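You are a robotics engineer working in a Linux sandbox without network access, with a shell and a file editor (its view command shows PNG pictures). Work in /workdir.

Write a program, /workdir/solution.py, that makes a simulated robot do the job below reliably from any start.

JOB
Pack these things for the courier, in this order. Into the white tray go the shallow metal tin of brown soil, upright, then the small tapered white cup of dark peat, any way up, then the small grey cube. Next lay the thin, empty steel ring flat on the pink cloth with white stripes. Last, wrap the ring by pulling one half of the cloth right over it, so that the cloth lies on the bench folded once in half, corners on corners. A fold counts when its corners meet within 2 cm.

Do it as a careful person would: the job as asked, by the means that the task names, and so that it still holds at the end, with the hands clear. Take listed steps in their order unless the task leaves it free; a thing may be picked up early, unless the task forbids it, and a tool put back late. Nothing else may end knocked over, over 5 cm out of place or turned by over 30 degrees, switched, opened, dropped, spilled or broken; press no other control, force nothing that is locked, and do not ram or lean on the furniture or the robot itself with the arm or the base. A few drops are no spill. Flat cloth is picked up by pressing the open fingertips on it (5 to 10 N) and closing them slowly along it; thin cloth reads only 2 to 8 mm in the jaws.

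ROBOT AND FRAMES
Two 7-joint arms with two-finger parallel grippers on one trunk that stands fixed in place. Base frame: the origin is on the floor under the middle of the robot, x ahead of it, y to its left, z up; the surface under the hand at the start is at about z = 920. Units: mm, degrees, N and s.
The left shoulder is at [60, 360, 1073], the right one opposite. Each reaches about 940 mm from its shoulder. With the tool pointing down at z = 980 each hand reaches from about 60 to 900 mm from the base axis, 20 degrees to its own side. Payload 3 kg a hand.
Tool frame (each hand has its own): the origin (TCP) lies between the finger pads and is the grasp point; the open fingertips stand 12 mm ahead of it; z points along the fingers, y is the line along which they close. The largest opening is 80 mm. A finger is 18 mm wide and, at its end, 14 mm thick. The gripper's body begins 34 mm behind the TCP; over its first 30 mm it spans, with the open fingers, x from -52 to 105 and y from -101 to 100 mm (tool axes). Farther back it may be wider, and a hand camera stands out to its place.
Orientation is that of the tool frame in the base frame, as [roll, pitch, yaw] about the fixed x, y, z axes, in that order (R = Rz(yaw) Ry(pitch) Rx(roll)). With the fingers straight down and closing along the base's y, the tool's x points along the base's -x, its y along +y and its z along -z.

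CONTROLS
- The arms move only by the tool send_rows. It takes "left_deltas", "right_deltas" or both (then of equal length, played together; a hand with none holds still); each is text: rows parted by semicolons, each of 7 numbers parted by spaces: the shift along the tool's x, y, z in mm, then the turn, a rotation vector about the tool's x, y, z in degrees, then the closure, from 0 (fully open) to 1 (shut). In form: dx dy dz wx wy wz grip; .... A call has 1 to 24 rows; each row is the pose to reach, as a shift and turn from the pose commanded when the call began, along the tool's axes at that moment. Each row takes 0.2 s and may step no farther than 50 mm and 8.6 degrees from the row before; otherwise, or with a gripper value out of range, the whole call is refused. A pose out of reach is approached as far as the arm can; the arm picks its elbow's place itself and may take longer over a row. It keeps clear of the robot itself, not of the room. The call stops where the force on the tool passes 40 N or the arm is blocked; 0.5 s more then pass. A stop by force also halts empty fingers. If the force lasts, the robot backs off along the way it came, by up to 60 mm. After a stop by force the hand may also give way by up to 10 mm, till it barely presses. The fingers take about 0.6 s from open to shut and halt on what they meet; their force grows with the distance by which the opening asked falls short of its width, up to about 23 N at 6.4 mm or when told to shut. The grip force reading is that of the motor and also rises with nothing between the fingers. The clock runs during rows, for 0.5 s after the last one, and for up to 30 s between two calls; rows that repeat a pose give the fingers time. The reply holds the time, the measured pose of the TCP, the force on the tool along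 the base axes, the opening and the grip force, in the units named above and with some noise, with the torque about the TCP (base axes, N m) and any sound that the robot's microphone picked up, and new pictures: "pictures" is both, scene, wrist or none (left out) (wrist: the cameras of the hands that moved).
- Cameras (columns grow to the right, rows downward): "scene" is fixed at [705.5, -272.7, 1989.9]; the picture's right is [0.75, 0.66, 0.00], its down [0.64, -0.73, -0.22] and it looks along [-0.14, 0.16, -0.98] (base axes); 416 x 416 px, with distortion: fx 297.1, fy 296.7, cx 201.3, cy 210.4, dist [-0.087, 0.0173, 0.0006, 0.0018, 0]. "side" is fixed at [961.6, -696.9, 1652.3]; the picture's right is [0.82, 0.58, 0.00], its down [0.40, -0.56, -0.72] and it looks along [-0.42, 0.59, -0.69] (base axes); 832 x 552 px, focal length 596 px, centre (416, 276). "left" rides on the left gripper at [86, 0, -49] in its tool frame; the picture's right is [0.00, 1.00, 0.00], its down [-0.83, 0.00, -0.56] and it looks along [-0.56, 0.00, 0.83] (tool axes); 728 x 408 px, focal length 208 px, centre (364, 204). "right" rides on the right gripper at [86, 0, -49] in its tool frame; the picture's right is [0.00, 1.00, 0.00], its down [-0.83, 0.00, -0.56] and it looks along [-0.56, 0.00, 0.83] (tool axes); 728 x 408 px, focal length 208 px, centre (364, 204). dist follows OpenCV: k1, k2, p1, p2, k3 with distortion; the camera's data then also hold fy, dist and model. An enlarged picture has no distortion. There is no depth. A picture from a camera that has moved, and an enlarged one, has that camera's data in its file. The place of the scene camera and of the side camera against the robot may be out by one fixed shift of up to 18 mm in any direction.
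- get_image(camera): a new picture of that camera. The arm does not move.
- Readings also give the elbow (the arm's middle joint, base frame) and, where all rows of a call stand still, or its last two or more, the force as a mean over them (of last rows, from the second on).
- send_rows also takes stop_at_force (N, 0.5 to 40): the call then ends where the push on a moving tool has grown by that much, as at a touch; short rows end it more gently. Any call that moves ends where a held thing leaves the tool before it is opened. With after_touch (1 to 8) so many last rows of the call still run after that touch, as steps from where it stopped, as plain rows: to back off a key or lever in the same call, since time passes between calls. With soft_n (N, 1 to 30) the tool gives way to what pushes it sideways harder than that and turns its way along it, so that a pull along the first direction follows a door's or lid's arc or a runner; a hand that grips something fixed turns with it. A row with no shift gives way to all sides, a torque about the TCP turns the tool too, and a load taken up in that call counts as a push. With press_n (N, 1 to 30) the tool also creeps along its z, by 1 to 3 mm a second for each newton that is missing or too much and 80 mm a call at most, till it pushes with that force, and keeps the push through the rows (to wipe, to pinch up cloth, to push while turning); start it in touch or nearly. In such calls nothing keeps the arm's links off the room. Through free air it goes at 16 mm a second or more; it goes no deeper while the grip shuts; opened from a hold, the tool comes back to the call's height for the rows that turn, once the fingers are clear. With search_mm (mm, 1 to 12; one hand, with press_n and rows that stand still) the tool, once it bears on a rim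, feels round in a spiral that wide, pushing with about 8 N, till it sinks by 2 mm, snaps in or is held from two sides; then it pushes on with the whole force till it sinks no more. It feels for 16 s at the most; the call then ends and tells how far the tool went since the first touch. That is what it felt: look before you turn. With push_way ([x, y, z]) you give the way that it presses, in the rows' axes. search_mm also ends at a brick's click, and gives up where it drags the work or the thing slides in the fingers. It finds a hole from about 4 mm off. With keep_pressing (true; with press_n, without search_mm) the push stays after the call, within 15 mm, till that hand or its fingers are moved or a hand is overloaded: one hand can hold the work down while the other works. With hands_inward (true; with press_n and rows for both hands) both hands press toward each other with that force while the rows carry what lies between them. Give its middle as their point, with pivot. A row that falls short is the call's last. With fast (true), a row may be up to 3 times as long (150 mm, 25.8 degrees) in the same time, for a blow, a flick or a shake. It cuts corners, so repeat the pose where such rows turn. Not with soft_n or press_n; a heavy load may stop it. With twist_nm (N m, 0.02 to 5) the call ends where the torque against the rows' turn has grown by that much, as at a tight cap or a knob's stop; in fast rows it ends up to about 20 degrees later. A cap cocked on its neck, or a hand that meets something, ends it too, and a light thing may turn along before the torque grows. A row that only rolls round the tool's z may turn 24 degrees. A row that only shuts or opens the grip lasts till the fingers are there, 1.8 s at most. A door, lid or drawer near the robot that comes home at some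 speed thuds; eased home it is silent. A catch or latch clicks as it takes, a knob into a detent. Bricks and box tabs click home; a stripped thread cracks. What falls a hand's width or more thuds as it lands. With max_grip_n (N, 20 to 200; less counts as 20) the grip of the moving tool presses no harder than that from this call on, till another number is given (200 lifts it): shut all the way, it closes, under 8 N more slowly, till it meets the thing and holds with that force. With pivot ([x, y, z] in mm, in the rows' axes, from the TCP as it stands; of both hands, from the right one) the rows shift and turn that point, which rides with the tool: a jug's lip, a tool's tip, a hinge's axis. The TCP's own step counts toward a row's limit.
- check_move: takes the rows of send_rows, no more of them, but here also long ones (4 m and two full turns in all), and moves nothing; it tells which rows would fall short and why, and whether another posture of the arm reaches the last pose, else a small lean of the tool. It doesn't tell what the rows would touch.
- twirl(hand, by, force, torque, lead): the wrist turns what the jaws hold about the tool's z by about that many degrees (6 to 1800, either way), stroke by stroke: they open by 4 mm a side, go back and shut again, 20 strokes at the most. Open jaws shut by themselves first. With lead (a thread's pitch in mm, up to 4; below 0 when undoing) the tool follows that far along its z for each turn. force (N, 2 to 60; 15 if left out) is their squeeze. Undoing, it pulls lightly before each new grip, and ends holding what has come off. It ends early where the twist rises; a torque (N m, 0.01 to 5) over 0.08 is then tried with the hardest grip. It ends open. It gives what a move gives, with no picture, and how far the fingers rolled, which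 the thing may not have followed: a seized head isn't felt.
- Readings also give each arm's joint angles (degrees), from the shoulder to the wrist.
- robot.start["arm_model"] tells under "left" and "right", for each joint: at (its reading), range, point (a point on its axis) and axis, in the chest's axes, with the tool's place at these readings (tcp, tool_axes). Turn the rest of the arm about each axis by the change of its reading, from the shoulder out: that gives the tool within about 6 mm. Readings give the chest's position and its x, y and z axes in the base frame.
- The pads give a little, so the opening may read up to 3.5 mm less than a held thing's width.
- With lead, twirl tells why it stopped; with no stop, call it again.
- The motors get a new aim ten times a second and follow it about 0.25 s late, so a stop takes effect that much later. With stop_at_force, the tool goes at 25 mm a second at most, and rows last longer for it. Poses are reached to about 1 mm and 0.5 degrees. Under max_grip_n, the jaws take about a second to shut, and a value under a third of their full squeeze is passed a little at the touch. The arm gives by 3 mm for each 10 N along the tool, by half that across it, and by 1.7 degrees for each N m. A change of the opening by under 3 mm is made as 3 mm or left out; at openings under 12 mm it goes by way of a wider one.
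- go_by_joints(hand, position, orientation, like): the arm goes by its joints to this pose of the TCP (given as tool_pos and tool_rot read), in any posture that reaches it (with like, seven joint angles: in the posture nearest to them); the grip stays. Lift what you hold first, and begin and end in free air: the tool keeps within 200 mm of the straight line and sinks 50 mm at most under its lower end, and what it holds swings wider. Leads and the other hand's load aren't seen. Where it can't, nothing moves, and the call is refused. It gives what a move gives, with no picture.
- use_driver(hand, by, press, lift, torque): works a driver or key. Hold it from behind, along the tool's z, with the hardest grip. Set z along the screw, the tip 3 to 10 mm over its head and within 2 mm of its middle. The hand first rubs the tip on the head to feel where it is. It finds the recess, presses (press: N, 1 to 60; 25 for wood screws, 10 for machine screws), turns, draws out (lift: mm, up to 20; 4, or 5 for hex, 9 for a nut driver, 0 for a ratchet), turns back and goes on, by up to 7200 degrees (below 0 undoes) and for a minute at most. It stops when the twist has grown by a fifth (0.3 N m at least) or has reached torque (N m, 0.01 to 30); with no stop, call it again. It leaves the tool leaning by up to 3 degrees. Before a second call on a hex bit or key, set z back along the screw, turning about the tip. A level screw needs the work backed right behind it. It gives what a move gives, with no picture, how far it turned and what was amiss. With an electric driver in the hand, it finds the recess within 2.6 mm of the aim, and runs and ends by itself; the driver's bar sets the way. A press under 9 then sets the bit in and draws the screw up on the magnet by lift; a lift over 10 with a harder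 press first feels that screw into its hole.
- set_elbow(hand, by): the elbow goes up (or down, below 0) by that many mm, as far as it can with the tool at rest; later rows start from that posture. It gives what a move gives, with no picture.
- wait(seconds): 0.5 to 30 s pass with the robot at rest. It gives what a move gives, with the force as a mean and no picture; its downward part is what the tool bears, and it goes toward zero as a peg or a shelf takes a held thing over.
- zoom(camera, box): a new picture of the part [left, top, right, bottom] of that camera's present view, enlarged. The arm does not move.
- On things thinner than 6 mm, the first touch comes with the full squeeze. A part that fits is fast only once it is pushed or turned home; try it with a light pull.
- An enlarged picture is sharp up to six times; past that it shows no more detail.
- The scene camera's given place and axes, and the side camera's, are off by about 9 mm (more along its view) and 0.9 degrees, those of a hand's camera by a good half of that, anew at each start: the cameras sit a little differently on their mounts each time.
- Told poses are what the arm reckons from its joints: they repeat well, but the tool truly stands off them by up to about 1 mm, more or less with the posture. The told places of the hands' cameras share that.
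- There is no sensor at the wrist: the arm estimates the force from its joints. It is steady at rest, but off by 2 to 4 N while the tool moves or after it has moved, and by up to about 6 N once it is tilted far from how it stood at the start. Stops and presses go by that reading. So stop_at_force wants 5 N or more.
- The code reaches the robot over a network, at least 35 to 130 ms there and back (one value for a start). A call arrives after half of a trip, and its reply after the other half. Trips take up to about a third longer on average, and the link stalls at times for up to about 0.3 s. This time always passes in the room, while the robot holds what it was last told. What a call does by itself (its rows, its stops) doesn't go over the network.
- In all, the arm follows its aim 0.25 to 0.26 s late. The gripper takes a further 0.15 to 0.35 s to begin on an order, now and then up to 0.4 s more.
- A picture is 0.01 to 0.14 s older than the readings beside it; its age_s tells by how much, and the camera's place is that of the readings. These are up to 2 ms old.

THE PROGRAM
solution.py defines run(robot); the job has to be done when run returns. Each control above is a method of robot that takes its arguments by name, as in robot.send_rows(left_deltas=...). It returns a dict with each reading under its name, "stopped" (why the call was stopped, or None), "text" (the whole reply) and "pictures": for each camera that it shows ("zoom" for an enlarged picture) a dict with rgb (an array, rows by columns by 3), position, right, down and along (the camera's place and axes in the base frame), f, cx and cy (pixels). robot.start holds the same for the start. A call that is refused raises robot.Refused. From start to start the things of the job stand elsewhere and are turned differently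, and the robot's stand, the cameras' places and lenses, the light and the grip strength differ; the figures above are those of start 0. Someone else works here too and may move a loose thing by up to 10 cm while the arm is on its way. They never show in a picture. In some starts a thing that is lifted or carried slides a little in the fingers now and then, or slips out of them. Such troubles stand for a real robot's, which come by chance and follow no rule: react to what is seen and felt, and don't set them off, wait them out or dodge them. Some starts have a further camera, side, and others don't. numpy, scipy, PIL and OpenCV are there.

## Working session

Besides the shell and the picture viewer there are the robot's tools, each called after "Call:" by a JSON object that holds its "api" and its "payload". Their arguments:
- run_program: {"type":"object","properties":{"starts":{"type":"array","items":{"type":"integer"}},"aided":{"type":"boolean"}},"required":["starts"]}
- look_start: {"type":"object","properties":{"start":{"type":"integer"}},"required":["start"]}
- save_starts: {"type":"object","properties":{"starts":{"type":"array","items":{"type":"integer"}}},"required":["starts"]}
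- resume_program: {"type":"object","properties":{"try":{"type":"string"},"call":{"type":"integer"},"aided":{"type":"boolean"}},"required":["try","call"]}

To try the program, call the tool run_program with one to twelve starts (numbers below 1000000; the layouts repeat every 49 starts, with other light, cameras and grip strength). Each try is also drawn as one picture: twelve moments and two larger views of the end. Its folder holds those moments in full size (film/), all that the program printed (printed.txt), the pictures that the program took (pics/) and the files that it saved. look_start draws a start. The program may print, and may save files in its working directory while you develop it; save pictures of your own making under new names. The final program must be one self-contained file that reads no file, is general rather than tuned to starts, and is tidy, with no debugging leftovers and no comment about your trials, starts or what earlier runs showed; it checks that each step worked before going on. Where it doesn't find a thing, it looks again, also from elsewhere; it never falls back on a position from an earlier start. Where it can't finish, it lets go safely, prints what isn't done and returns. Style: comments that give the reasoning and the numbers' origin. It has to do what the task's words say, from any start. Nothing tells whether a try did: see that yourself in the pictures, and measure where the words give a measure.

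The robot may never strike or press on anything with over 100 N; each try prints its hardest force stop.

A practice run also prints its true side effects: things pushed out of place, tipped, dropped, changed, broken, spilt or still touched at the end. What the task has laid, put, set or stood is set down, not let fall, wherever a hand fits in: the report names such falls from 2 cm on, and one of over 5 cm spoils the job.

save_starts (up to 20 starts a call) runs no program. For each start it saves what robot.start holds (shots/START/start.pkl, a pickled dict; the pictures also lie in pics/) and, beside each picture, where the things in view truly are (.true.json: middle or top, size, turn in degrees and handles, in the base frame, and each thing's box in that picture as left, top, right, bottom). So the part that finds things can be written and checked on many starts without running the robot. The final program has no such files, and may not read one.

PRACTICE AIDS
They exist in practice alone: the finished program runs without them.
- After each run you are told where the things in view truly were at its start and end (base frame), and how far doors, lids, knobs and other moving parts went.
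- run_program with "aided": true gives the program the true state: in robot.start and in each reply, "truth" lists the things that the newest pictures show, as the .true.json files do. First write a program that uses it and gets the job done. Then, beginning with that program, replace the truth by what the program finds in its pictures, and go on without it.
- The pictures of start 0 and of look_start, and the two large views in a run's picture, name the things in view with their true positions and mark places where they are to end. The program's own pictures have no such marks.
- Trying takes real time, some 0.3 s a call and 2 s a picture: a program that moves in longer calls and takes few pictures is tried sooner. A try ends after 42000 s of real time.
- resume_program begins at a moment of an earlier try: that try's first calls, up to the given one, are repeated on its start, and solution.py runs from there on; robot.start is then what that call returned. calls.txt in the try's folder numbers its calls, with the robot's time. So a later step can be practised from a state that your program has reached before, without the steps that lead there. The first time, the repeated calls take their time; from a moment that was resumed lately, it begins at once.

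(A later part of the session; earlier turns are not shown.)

```bash
cd /workdir; ls; ls dev runs; cat solution.py; wc -l dev/*.py; head -30 /tmp/top.txt
```

```text
data
dev
pics
runs
shots
solution.py
start0
view
dev:
__pycache__
a_base.py
b_see.py
c_arm.py
col.py
common.py
d_plan.py
e_job.py
fold1.py
lib.py
p1.py
rail.py
rail2.py
replay.py
sh.py
t_cloth.py
t_gap.py
t_plan.py
t_rail.py
t_see.py
wrap.py
x_rel.py

runs:
003_start1
004_start1
004_start39
005_start1
005_start13
005_start6
005_start7
006_start0
006_start16
006_start28
006_start32
006_start34
006_start39
006_start5
006_start6
007_start34
008_start1
009_start1
010_start1
011_start1
import sys; sys.path.insert(0,'/workdir/dev')
import wrap
def run(robot):
    wrap.go(robot)
  234 dev/a_base.py
  402 dev/b_see.py
  146 dev/c_arm.py
   29 dev/col.py
   24 dev/common.py
  222 dev/d_plan.py
  367 dev/e_job.py
   40 dev/fold1.py
   50 dev/lib.py
  110 dev/p1.py
   31 dev/rail.py
   34 dev/rail2.py
   18 dev/replay.py
    3 dev/sh.py
   19 dev/t_cloth.py
   11 dev/t_gap.py
   30 dev/t_plan.py
   19 dev/t_rail.py
   30 dev/t_see.py
   46 dev/wrap.py
   46 dev/x_rel.py
 1911 total
```

```bash
cd /workdir/dev; cat a_base.py b_see.py
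```

```text
"""Pack the tin, the cup and the cube into the tray, then wrap the ring in the cloth.

How it goes about it:
  1. Both hands look at the cloth from several sides. The pictures have to agree, which
     gives the true mounting of each camera; after that, places are good to about 1 mm.
  2. A thing is found by the outline of its top, in pictures redrawn as plans at that height.
  3. Grips, places and ways are chosen by the room that they leave round a model of the hand.
  4. Each step is looked at or felt before and after, and is done again if it went wrong.

Units are mm, degrees and N, in the base frame. A pose is [x, y, z, yaw, tilt, opening]: yaw 0
has the hand's camera on the robot's side, and a tilt above 0 raises the camera's side.
"""
import itertools
from dataclasses import dataclass, replace

import cv2
import numpy as np
from scipy.optimize import least_squares
from scipy.spatial import cKDTree
from scipy.spatial.transform import Rotation

BENCH = 920.0  # height of the bench, from the job sheet
CLOTH_TOP, TRAY_FLOOR = BENCH + 2, BENCH + 4  # as felt by touch
HANDS = ("left", "right")
SIDE = {"left": 1, "right": -1}
SHOULDER = {hand: np.array([60.0, 360 * SIDE[hand], 1073]) for hand in HANDS}
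# A square that holds all that the hands can reach in front of the robot.
AREA_MIDDLE, AREA_HALF = np.array([600.0, 0.0]), 620


class Trouble(Exception):
    """A step went wrong; the caller looks again and tries anew."""


# ---------------------------------------------------------------- geometry

def heading(angle):
    """The level unit vector, or vectors, at this angle from the base's x."""
    angle = np.radians(angle)
    return np.stack([np.cos(angle), np.sin(angle)], -1)


def bearing(vector):
    return np.degrees(np.arctan2(vector[..., 1], vector[..., 0]))


def wrap(angle, period=360):
    return (angle + period / 2) % period - period / 2


def norm(vectors):
    return np.sqrt((vectors * vectors).sum(-1))


def unit(vector):
    return vector / norm(vector)


def spin(angle):
    """Columns: the level axes of a frame that is turned by this angle."""
    return np.stack([heading(angle), heading(angle + 90)], -1)


def grid(*values):
    """All combinations of these values, one to a row."""
    return np.array(list(itertools.product(*values)), float)


def axes(poses):
    """The tool's axes, as columns, at one pose or many."""
    yaw, tilt = np.radians(poses[..., 3]), np.radians(poses[..., 4])
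    cy, sy, ct, st = np.cos(yaw), np.sin(yaw), np.cos(tilt), np.sin(tilt)
    return np.stack([np.stack([-cy * ct, -sy * ct, st], -1),
                     np.stack([-sy, cy, 0 * cy], -1),
                     np.stack([-cy * st, -sy * st, -ct], -1)], -1)


def carried(points, poses):
    """Where points of the tool frame are at one pose or many."""
    return points @ np.swapaxes(axes(poses), -1, -2) + poses[..., None, :3]


def at_height(pose, z):
    return np.r_[pose[:2], z, pose[3:]]


def opened(pose, opening):
    return np.r_[pose[:5], opening]


def block(x, y, z, pitch=12):
    """Points on the faces of a box with these ranges."""
    ranges = np.sort([x, y, z], 1)
    points = grid(*(np.linspace(a, b, int(np.ceil((b - a) / pitch)) + 1) for a, b in ranges))
    return points[((points == ranges[:, 0]) | (points == ranges[:, 1])).any(1)]


def drum(radius, heights):
    """Points on a cylinder round the z axis."""
    rim = radius * heading(np.arange(0, 360, 22.5))
    return np.vstack([np.c_[rim, np.full(len(rim), z)] for z in heights])


# The hand's parts in its tool frame. The job sheet gives only the box round them all, too
# coarse beside the rail; these sizes are read from pictures of one hand taken by the other.
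BODY = [block((-22, 22), (-102, 102), (-34, -112), 22),  # housing
        block((-53, -30), (-18, 18), (-44, -83), 20),  # box on its back
        drum(21, (-17, 17))[:, [0, 2, 1]] + (94, 0, -67),  # camera, with 3 mm for its mounting
        block((-30, 30), (20, 90), (-115, -155), 40),  # button head
        drum(45, (-110, -140, -170, -210))]  # wrist


def fingers(opening):
    """The two fingers: 15 mm thick at the pad, flaring to 27 mm at the root."""
    section = np.array([(0, 12), (15, 12), (0, 3), (15, 3), (0, -6), (16, -6), (21, -14),
                        (27, -22), (15, -22), (27, -34), (15, -34)], float)
    return [np.array([(x, side * (opening / 2 + y), z) for x in (-9.5, 0, 9.5) for y, z in section])
            for side in (-1, 1)]


def hand_points(opening):
    return np.vstack(fingers(opening) + BODY)


# ---------------------------------------------------------------- the things

@dataclass(frozen=True)
class Kind:
    """A thing's shape: an upright prism on a rectangle with round corners (or a circle)."""
    name: str
    half: tuple  # half of its length and width
    corner: float  # radius of the corners
    height: float
    rim: float  # how far inside the outline the middle of its bright rim runs
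    period: float  # the turn after which it looks the same; 0 if round
    grip: float = 0  # height of the grip above its foot


# Sizes as measured on the things. The grips keep the fingertips (12 mm below the grip) off
# the bench and lie above the middle, so that the thing hangs steadily.
TIN = Kind("tin", (30, 30), 30, 28, 0.5, 0, 19)
CUP = Kind("cup", (23, 23), 23, 40, 1.8, 0, 31)
CUBE = Kind("cube", (25, 25), 0, 50, 0, 90, 35)
RING = Kind("ring", (32, 32), 32, 20, 1.0, 0, 16)
TRAY = Kind("tray", (95, 85), 14, 30, 0.5, 180)
TRAY_WALL = 8  # the tray's wall leans, and takes this much of its floor


@dataclass
class Thing:
    kind: Kind
    xy: np.ndarray
    yaw: float = 0.0
    foot: float = BENCH
    score: float = 0.0  # how well it matched the pictures, 0 to 1

    def beside(self, points):
        """Level distance of points from the outline; below 0 inside."""
        kind = self.kind
        q = abs((points[..., :2] - self.xy) @ spin(self.yaw)) - np.subtract(kind.half, kind.corner)
        return norm(np.maximum(q, 0)) + np.minimum(q.max(-1), 0) - kind.corner

    def gap(self, points):
        """Distance of points from the thing; of the tray, from its wall."""
        side = self.beside(points)
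        if self.kind is TRAY:
            side = abs(side + TRAY_WALL / 2) - TRAY_WALL / 2
        return corner_gap(side, points[..., 2] - self.foot - self.kind.height)

    def outline(self, inset=0.0, pitch=1.0):
        """Points along the outline, from the thing's middle, and the angles of their normals."""
        core, radius = np.subtract(self.kind.half, self.kind.corner), self.kind.corner - inset
        corners = core * [(1, 1), (-1, 1), (-1, -1), (1, -1)]
        points, normals = [], []
        for i in range(4):
            bend = 90 * i + np.linspace(0, 90, int(radius * np.pi / 2 / pitch), endpoint=False)
            a, b = corners[[i, (i + 1) % 4]] + radius * heading(90 * i + 90)
            side = np.linspace(a, b, int(norm(b - a) / pitch), endpoint=False)
            points += [corners[i] + radius * heading(bend), side]
            normals += [bend, np.full(len(side), 90 * i + 90)]
        return np.vstack(points) @ spin(self.yaw).T, np.concatenate(normals) + self.yaw

    def points(self):
        """Points on its side, from foot to top."""
        rim = self.xy + self.outline(pitch=10)[0]
        return np.vstack([np.c_[rim, np.full(len(rim), self.foot + z)]
                          for z in np.linspace(0, self.kind.height, 3)])


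def corner_gap(side, above):
    """Distance from a prism, given the distances beside it and above its top."""
    return np.where((side > 0) & (above > 0), np.hypot(side, above), np.maximum(side, above))


@dataclass
class Rail:
    """The blue socket rail: a long prism with sloping sides, cut off square at its near end."""
    xy: np.ndarray  # middle of the near end
    yaw: float  # the way it runs from there
    # Its section, by triangulation: half widths at the foot and the top, its height, and the
    # height of the upright lip at its foot.
    FOOT, TOP, HEIGHT, LIP = 131.0, 23.0, 130.0, 10.0

    def gap(self, points):
        q = (points[..., :2] - self.xy) @ spin(self.yaw)
        side, z = abs(q[..., 1]) - self.FOOT, points[..., 2] - BENCH
        run, rise = self.FOOT - self.TOP, self.HEIGHT - self.LIP
        slope = (side * rise + (z - self.LIP) * run) / np.hypot(rise, run)
        return corner_gap(-q[..., 0], np.maximum(np.maximum(slope, side), z - self.HEIGHT))

class Clutter:
    """Things that are none of the job's: a patch of the bench, all taken as of one height."""

    def __init__(self, sheet, patch, height):
        self.sheet, self.height = sheet, height
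        self.distance = sheet.cell * cv2.distanceTransform((~patch).astype(np.uint8), cv2.DIST_L2, 5)

    def gap(self, points):
        cells = ((points[..., :2] - self.sheet.origin[:2]) / self.sheet.cell).round().astype(int)
        cells = cells.clip(0, self.sheet.count - 1)
        side = np.minimum(self.distance[cells[..., 1], cells[..., 0]], 1000)
        return corner_gap(side, points[..., 2] - BENCH - self.height)


class Column:
    """An arm's own base and shoulder, which stand within 100 mm of its first axis."""

    def __init__(self, hand):
        self.xy = SHOULDER[hand][:2]

    def gap(self, points):
        return norm(points[..., :2] - self.xy) - 100




# ---------------------------------------------------------------- pictures

class Camera:
    """What is learnt about one camera: its colour cast, and how it truly sits on its mount."""

    def __init__(self, rgb, shift, turn):
        # Most of the room is black, grey or white, so near-neutral pixels show the cast.
        pixels = rgb.reshape(-1, 3)[::7].astype(float)
        high, low = pixels.max(1), pixels.min(1)
        neutral = pixels[(high > 20) & (high < 250) & (high - low < 0.25 * high)]
        self.cast = np.median(neutral / neutral.mean(1, keepdims=True), 0)
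        self.mount = np.zeros(6)  # shift and turn against the told pose, in the camera's axes
        self.doubt = np.repeat([shift, turn], 3)  # how large these are likely to be


class View:
    """One picture, with the pixels marked that the robot's own parts don't hide."""

    def __init__(self, camera, picture, parts):
        self.camera = camera
        rgb = picture["rgb"]
        # A clipped pixel has lost its cast already.
        balanced = np.where(rgb.min(2, keepdims=True) > 250, 255, rgb / camera.cast)
        self.rgb = balanced.clip(0, 255).astype(np.uint8)
        # The told centre counts from the picture's corner, OpenCV from the first pixel's middle.
        self.lens = np.array([[picture["f"], 0, picture["cx"] - 0.5],
                              [0, picture["f"], picture["cy"] - 0.5], [0, 0, 1]])
        self.told = (np.array(picture["position"], float),
                     np.array([picture["right"], picture["down"], picture["along"]], float).T)
        self.parts = parts
        self.mask()

    def frame(self, mount=None):
        """The camera's true place and axes."""
        mount = self.camera.mount if mount is None else mount
        place, told = self.told
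        return place + told @ mount[:3], told @ Rotation.from_rotvec(mount[3:], degrees=True).as_matrix()

    def mask(self):
        place, frame = self.frame()
        hidden = np.zeros(self.rgb.shape[:2], np.uint8)
        for part in self.parts:
            q = (part - place) @ frame @ self.lens.T
            q = q[q[:, 2] > 10]
            if len(q) > 2 and norm(part.mean(0) - place) > 40:  # not the camera's own case
                cv2.fillConvexPoly(hidden, cv2.convexHull((q[:, :2] / q[:, 2:]).astype(np.int32)), 1)
        hidden[[0, -1]] = hidden[:, [0, -1]] = 1
        self.open = 1 - cv2.dilate(hidden, np.ones((7, 7), np.uint8))

    def sharpness(self, points):
        """Pixels to the millimetre, roughly, on a level face at these points."""
        way = self.frame()[0] - points
        return self.lens[0, 0] * np.sqrt(np.maximum(way[..., 2], 0) / norm(way) ** 3)

    def weight(self, points):
        """How much the view counts there; beyond 1.5 pixels to the mm there is no more to gain."""
        return np.minimum(self.sharpness(points), 1.5) ** 2

    def plan(self, sheet):
        """The picture redrawn on the sheet, and which of the sheet's cells it shows."""
        place, frame = self.frame()
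        warp = self.lens @ frame.T @ np.c_[sheet.cell * np.eye(3)[:, :2], sheet.origin - place]
        size, back = (sheet.count, sheet.count), cv2.WARP_INVERSE_MAP
        rgb = self.rgb
        crowding = self.sharpness(np.r_[sheet.middle, sheet.z]) * sheet.cell
        if crowding > 1.5:  # several pixels to a cell: thin rims would break up
            rgb = cv2.GaussianBlur(rgb, (0, 0), 0.4 * crowding)
        image = cv2.warpPerspective(rgb, warp, size, flags=back | cv2.INTER_CUBIC,
                                    borderMode=cv2.BORDER_REPLICATE)
        shown = cv2.warpPerspective(self.open, warp, size, flags=back | cv2.INTER_NEAREST) > 0
        cells = np.arange(sheet.count)
        return image, shown & (warp[2, 0] * cells + warp[2, 1] * cells[:, None] + warp[2, 2] > 0)


class Sheet:
    """A level square of cells at height z; columns run along x, rows along y."""

    def __init__(self, middle, half, z, cell):
        self.middle, self.z, self.cell = np.array(middle[:2], float), z, cell
        self.count = 2 * int(half / cell) + 1
        self.origin = np.r_[self.middle - self.count // 2 * cell, z]

    def place(self, cells):
        """Places of cells that are given as (column, row)."""
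        return self.origin[:2] + np.asarray(cells) * self.cell

    def points(self):
        """All the cells' places, with their height."""
        places = self.place(np.indices((self.count, self.count)).T)
        return np.dstack([places, np.full(places.shape[:2], self.z)])

    def places(self, mask):
        return self.place(np.argwhere(mask)[:, ::-1])

    def disc(self, width):
        cells = 2 * int(width / self.cell / 2) + 1
        return cv2.getStructuringElement(cv2.MORPH_ELLIPSE, (cells, cells))

    def grown(self, mask, by):
        return cv2.dilate(mask.astype(np.uint8), self.disc(2 * by)) > 0

    def shrunk(self, mask, by):
        return ~self.grown(~mask, by)


def largest(mask):
    count, labels, stats, _ = cv2.connectedComponentsWithStats(mask.astype(np.uint8))
    return labels == 1 + stats[1:, cv2.CC_STAT_AREA].argmax() if count > 1 else mask


class Colours:
    """Colour classes of a balanced picture. They go by ratios, as the exposure varies widely.

    red and blue are the excesses over green, as shares of the red channel. Measured: the cloth
    has 0.2 to 0.4 and about 0.1, the soil 0.14 to 0.24 and about -0.1, the peat under 0.12.
    """

    def __init__(self, image):
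        r, g, b = image.astype(np.float32).transpose(2, 0, 1)
        red, blue = (r - g) / (r + 5), (b - g) / (r + 5)
        self.grey = (r + g + b) / 3
        self.pink = (red > 0.1) & (blue > 0.03) & (blue < 1.3 * red) & (r > 80)
        self.brown = (red > 0.115) & (red < 0.33) & (blue < -0.03) & (r > 35)
        self.blue = (b > 1.2 * r) & (b > 1.1 * g) & (b > 50)
        self.neutral = (abs(red) < 0.1) & (abs(blue + 0.01) < 0.1)
        self.warm = (r > 1.5 * b) & (red > 0.18) & (r > 90)  # wood and red rubber

    def inside(self, kind):
        """Where the picture has the colour of what lies within this kind's top outline."""
        if kind is TIN:
            return self.brown
        if kind is CUP:
            return (self.grey < 135) & ~self.blue & ~self.warm
        if kind is RING:  # empty: it shows the bench or the cloth
            return ~self.brown & ~self.blue
        return self.neutral & (self.grey > (70 if kind is CUBE else 120))


def blur(image, sigma):
    return cv2.GaussianBlur(image, (0, 0), sigma)


def slopes(image):
    return cv2.Sobel(image, -1, 1, 0, scale=1 / 8), cv2.Sobel(image, -1, 0, 1, scale=1 / 8)


# ---------------------------------------------------------------- calibration

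def cloth_edges(view, middle):
    """Edges on and round the cloth: their rays, their normals, and which are its outline."""
    sheet = Sheet(middle, 260, CLOTH_TOP, 1.0)
    image, shown = view.plan(sheet)
    pink = sheet.shrunk(Colours(image).pink & shown, 4)
    green = blur(image[..., 1].astype(np.float32), 1.6)  # tells pink from both white and black
    gx, gy = slopes(green)
    # Edges of at least 2.5 to 5 grey levels a millimetre; the weave has less.
    edges = cv2.Canny((64 * gx).astype(np.int16), (64 * gy).astype(np.int16), 160, 320, L2gradient=True)
    edges = (edges > 0) & sheet.grown(pink, 15) & sheet.shrunk(shown, 4)
    if edges.sum() < 300 or not pink.any():
        return None
    normals = np.c_[gx[edges], gy[edges]]
    outer = cv2.erode(green, sheet.disc(11))[edges] < 0.6 * np.median(green[pink])
    place, frame = view.frame()
    points = np.c_[sheet.places(edges), np.full(len(normals), sheet.z)]
    return (points - place) @ frame, normals / norm(normals)[:, None], outer


def calibrate(views, middle):
    """Set the cameras' mounts so that the cloth's edges fall together in all views.

    Returns the share of the edges that then have a partner within 3 mm in each other view.
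    """
    cameras = list({id(view.camera): view.camera for view in views}.values())
    seen = [(view, *edges) for view in views if (edges := cloth_edges(view, middle))]
    if len(seen) < 4:
        return 0.0
    # One more unknown for each view: how far bright parts bloom into dark ones.
    doubt = np.concatenate([camera.doubt for camera in cameras] + [np.ones(len(seen))])
    x = np.zeros(len(doubt))

    def landing(view, rays, mount):
        place, frame = view.frame(mount)
        way = rays @ frame.T
        return place[:2] + way[:, :2] * (CLOTH_TOP - place[2]) / way[:, 2:]

    for gate in (70, 50, 35, 25, 16, 10, 6, 4, 3, 3):
        sets = []
        for k, (view, rays, normals, outer) in enumerate(seen):
            if gate > 20:  # the stripes repeat every 60 mm: leave them out till the fit is near
                rays, normals = rays[outer], normals[outer]
            first, bloom = 6 * cameras.index(view.camera), 6 * len(cameras) + k
            mount = x[first:first + 6]
            points = landing(view, rays, mount)
            rates = np.zeros((len(points), 2, len(x)))
            for i, step in enumerate(np.eye(6) * 0.01):
                rates[..., first + i] = (landing(view, rays, mount + step) - points) / 0.01
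            rates[..., bloom] = normals
            points += x[bloom] * normals
            sets.append((points, normals, rates, cKDTree(np.c_[points, 2 * gate * normals])))
        matrix, pull, shares = np.diag(doubt ** -2.0), -x / doubt ** 2, []
        for (pa, na, ra, ta), (pb, nb, rb, tb) in itertools.permutations(sets, 2):
            far, b = tb.query(ta.data[::6], distance_upper_bound=gate)
            a, b = 6 * np.flatnonzero(np.isfinite(far)), b[np.isfinite(far)]
            normals = (na[a] + nb[b]) / 2
            misses = ((pa[a] - pb[b]) * normals).sum(1)
            rates = np.einsum("ij,ijk->ik", normals, ra[a] - rb[b])
            weights = 1 / (gate ** 2 + 9 * misses ** 2)
            matrix += rates.T @ (rates * weights[:, None])
            pull -= rates.T @ (misses * weights)
            shares.append(6 * len(a) / max(1, min(len(pa), len(pb))))
        x += np.linalg.solve(matrix, pull)
    for i, camera in enumerate(cameras):
        camera.mount = x[6 * i:6 * i + 6]
    for view in views:
        view.mask()
    return float(np.mean(shares))


# ---------------------------------------------------------------- finding things

def edge_field(grey, cell):
    """Edge directions as (cos, sin) of the doubled angle, of length near 1 on any clear edge.

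    Doubling makes both flanks of a thin rim count alike, on a dark bench as in a glare.
    """
    gx, gy = slopes(blur(np.log(grey + 25), 0.7))
    size = np.hypot(gx, gy) + 1e-6
    width = max(0.7, 1.3 / cell)
    field = blur(np.dstack([(gx * gx - gy * gy) / size, 2 * gx * gy / size]), width)
    peak = cv2.dilate(blur(size, width), np.ones((2 * int(2 * width) + 1,) * 2, np.uint8))
    return field / (peak + 0.012 * cell)[..., None]  # 1.2 % a millimetre is grain, not an edge


def match(kind, views, middle, reach, cell, yaws, foot):
    """How well the kind's top fits at each place within reach: sheet, scores and best yaws."""
    margin = int(np.hypot(*kind.half) / cell) + 3
    sheet = Sheet(middle, reach + margin * cell, foot + kind.height, cell)
    weights = [view.weight(np.r_[sheet.middle, sheet.z]) for view in views]
    if reach > 200:  # no view is the best all over the bench
        weights = np.ones(len(views))
    sums = np.zeros((sheet.count, sheet.count, 4), np.float32)
    for view, weight in zip(views, weights):
        image, shown = view.plan(sheet)
        if shown.any():
            colours = Colours(image)
            shown &= ~sheet.shrunk(colours.blue, 3 + cell)  # the rail hides what is behind it
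            layers = [edge_field(colours.grey, cell), colours.inside(kind), shown]
            sums += np.float32(weight) * shown[..., None] * np.dstack(layers)
    means = sums / (sums[..., 3:] + np.float32(0.05 * max(weights) + 1e-9))
    size = 2 * margin + 1
    cells = (np.indices((size, size)).T - margin) * cell
    scores = []
    for yaw in yaws:
        model = Thing(kind, np.zeros(2), yaw)
        points, normals = model.outline(kind.rim, cell / 2)
        line = np.zeros((2, size, size), np.float32)
        column, row = np.round(points / cell + margin).astype(int).T
        for layer, values in zip(line, heading(2 * normals).T):
            np.add.at(layer, (row, column), values / len(points))
        core = (model.beside(cells) < -8).astype(np.float32)
        edge, colour = (sum(cv2.matchTemplate(means[..., i].copy(), kernel, cv2.TM_CCORR) for i, kernel in pairs)
                        for pairs in (enumerate(line), [(2, core / core.sum())]))
        # Half of the inside in the right colour is enough: the tray may have things in it.
        scores.append(edge * np.minimum(colour / (0.5 if kind is TRAY else 0.7), 1))
    origin = sheet.place([margin, margin])
    return origin, np.max(scores, 0), np.asarray(yaws)[np.argmax(scores, 0)]


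def spot(kind, views, middle, reach, foot=BENCH):
    """The best match for a kind within reach of a place: a coarse search, then a fine one."""
    cell = 3.0 if kind is TRAY else 2.0
    step = np.degrees(1.6 * cell / np.hypot(*kind.half))  # moves the corners by 1.6 cells
    origin, scores, yaws = match(kind, views, middle, reach, cell, np.arange(0, kind.period or 1, step), foot)
    peaks = np.argwhere((scores == cv2.dilate(scores, np.ones((11, 11), np.uint8))) & (scores > 0.5 * scores.max()))
    best = Thing(kind, np.array(middle[:2], float))
    for row, column in sorted(peaks, key=lambda peak: -scores[tuple(peak)])[:4]:
        near = yaws[row, column] + step * np.linspace(-1, 1, 9) if kind.period else [0.0]
        corner, fine, fine_yaws = match(kind, views, origin + cell * np.array([column, row]), 5, 0.7, near, foot)
        if fine.max() > best.score:
            top = np.argwhere(fine > 0.95 * fine.max()).mean(0)
            best = Thing(kind, corner + 0.7 * top[::-1], fine_yaws.flat[fine.argmax()], foot, float(fine.max()))
    return best


def agreed(views, sheet, test):
    """For each cell: in how many views it passes the test, and how many show it."""
    passed, seen = np.zeros((2, sheet.count, sheet.count), int)
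    for view in views:
        image, shown = view.plan(sheet)
        passed += test(Colours(image)) & shown
        seen += shown
    return passed, seen


def cloth_patch(views, sheet):
    """The cells that the cloth covers, by the vote of the views, and the cells that they show."""
    votes = np.zeros((sheet.count, sheet.count))
    seen = np.zeros(votes.shape, bool)
    for view in views:
        image, shown = view.plan(sheet)
        colours = Colours(image)
        pink = sheet.grown(sheet.shrunk(colours.pink & shown, 4), 4)
        if pink.any():
            # The stripes, one of them along an edge, are about 12 mm wide; white that is over
            # 20 mm wide is a glare or the tray.
            white = (colours.grey > 0.65 * np.median(colours.grey[pink])) & ~pink
            white &= ~sheet.grown(sheet.shrunk(white, 10), 12) & sheet.grown(pink, 15)
            votes += view.weight(sheet.points()) * shown * np.where(pink | white, 1, -1)
            seen |= shown
    patch = sheet.shrunk(sheet.grown(votes > 0, 3), 3)
    return largest(sheet.grown(sheet.shrunk(patch, 2), 2)), seen


def farthest(places, way):
    """The place that lies farthest along this way."""
    reach = places @ way / norm(way)
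    return places[reach > reach.max() - 2].mean(0)


def cloth_corners(views, middle, half=280, cell=1.5):
    """The four corners of the cloth's outline, anticlockwise; None if no cloth is seen."""
    sheet = Sheet(middle, half, CLOTH_TOP, cell)
    places = sheet.places(cloth_patch(views, sheet)[0])
    if len(places) * cell ** 2 < 130 * 130:  # more than a pink card
        return None
    yaw = cv2.minAreaRect(places.astype(np.float32))[2]
    return np.array([farthest(places, heading(yaw + 45 + 90 * i)) for i in range(4)])


def cloth_corner(views, near, outward):
    """The cloth's corner that points this way, within 40 mm of a place; None if it isn't seen."""
    sheet = Sheet(near, 80, CLOTH_TOP, 1.0)
    patch, seen = cloth_patch(views, sheet)
    if patch.any():
        corner = farthest(sheet.places(patch), outward)
        if norm(corner - near) < 40 and not (norm(sheet.places(~seen) - corner) < 6).any():
            return corner
    return None


def cloth_mismatch(views, corners):
    """The area in which the cloth differs from this outline, as a share of what is seen of that."""
    sheet = Sheet(corners.mean(0), 280, CLOTH_TOP, 2.5)
    patch, seen = cloth_patch(views, sheet)
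    cells = ((corners - sheet.origin[:2]) / sheet.cell).round().astype(np.int32)
    outline = cv2.fillConvexPoly(np.zeros(seen.shape, np.uint8), cv2.convexHull(cells), 1) > 0
    return ((patch != outline) & seen).sum() / (outline & seen).sum() if (outline & seen).any() else 1.0


def find_clutter(views, known):
    """Bags, bungs and the like (up to 30 mm high), and wooden things (the stamp: 80 mm)."""
    def patch(height, test):
        sheet = Sheet(AREA_MIDDLE, AREA_HALF, BENCH + height, 4.0)
        passed, seen = agreed(views, sheet, test)
        apart = np.all([near(sheet.points() - [0, 0, height]) > 25 for near in known], 0)
        # A glare lies elsewhere in each view, so only real things pass in nearly all of them.
        return sheet, sheet.grown(sheet.shrunk((passed >= 0.8 * seen) & (seen > 2) & apart, 4), 10)

    return [Clutter(*patch(10, lambda colours: colours.warm | (colours.grey > 160) & ~colours.pink), 30),
            Clutter(*patch(50, lambda colours: colours.warm), 80)]


def find_rail(views):
    """Fit the rail so that the rays along the border of its blue just graze it."""
    sheet = Sheet(AREA_MIDDLE + [200, 0], AREA_HALF + 300, BENCH + 20, 6.0)
    passed, seen = agreed(views, sheet, lambda colours: colours.blue | (colours.grey > 170))
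    blue = agreed(views, sheet, lambda colours: colours.blue)[0]
    # The sockets on it are white. The fit starts from the blue patch that all views agree on.
    patch = largest(sheet.shrunk((passed == seen) & (blue >= 2), 6))
    if patch.sum() * sheet.cell ** 2 < 200 * 200:
        return None
    places = sheet.places(patch)
    starts, ways = [], []
    for view in views:
        mask = largest(cv2.morphologyEx(Colours(view.rgb).blue.astype(np.uint8), cv2.MORPH_OPEN, np.ones((3, 3))))
        if mask.sum() > 2000:
            pixels = cv2.findContours(mask.astype(np.uint8), cv2.RETR_EXTERNAL, cv2.CHAIN_APPROX_NONE)[0][0][::3, 0]
            pixels = pixels[view.open[pixels[:, 1], pixels[:, 0]] > 0]
            place, frame = view.frame()
            ways.append(np.c_[pixels, np.ones(len(pixels))] @ np.linalg.inv(view.lens).T @ frame.T)
            starts.append(np.tile(place, (len(pixels), 1)))
    starts, ways = np.vstack(starts)[:, None], np.vstack(ways)[:, None]
    heights = BENCH + np.linspace(0, Rail.HEIGHT, 14)[:, None]
    rays = starts + ways * (heights - starts[..., 2:]) / ways[..., 2:]
    rays = rays[(ways[:, 0, 2] < 0) & (norm(rays[:, 0, :2]) < 1300)]

    def misses(x):
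        return Rail(x[:2], x[2]).gap(rays).min(1).clip(-60, 60)

    def guess(yaw):
        along, across = ((places @ spin(yaw)).T)
        near_side = np.percentile(across, 1 if across.mean() > 0 else 99)
        return np.r_[spin(yaw) @ [np.percentile(along, 0.5), near_side + np.sign(across.mean()) * Rail.FOOT], yaw]

    x = min(map(guess, range(-90, 90, 4)), key=lambda x: np.minimum(abs(misses(x)), 25).sum())
    for scale in (10, 2):
        x = least_squares(misses, x, loss="cauchy", f_scale=scale, x_scale=[1, 1, 0.2]).x
    return Rail(x[:2], x[2])
```

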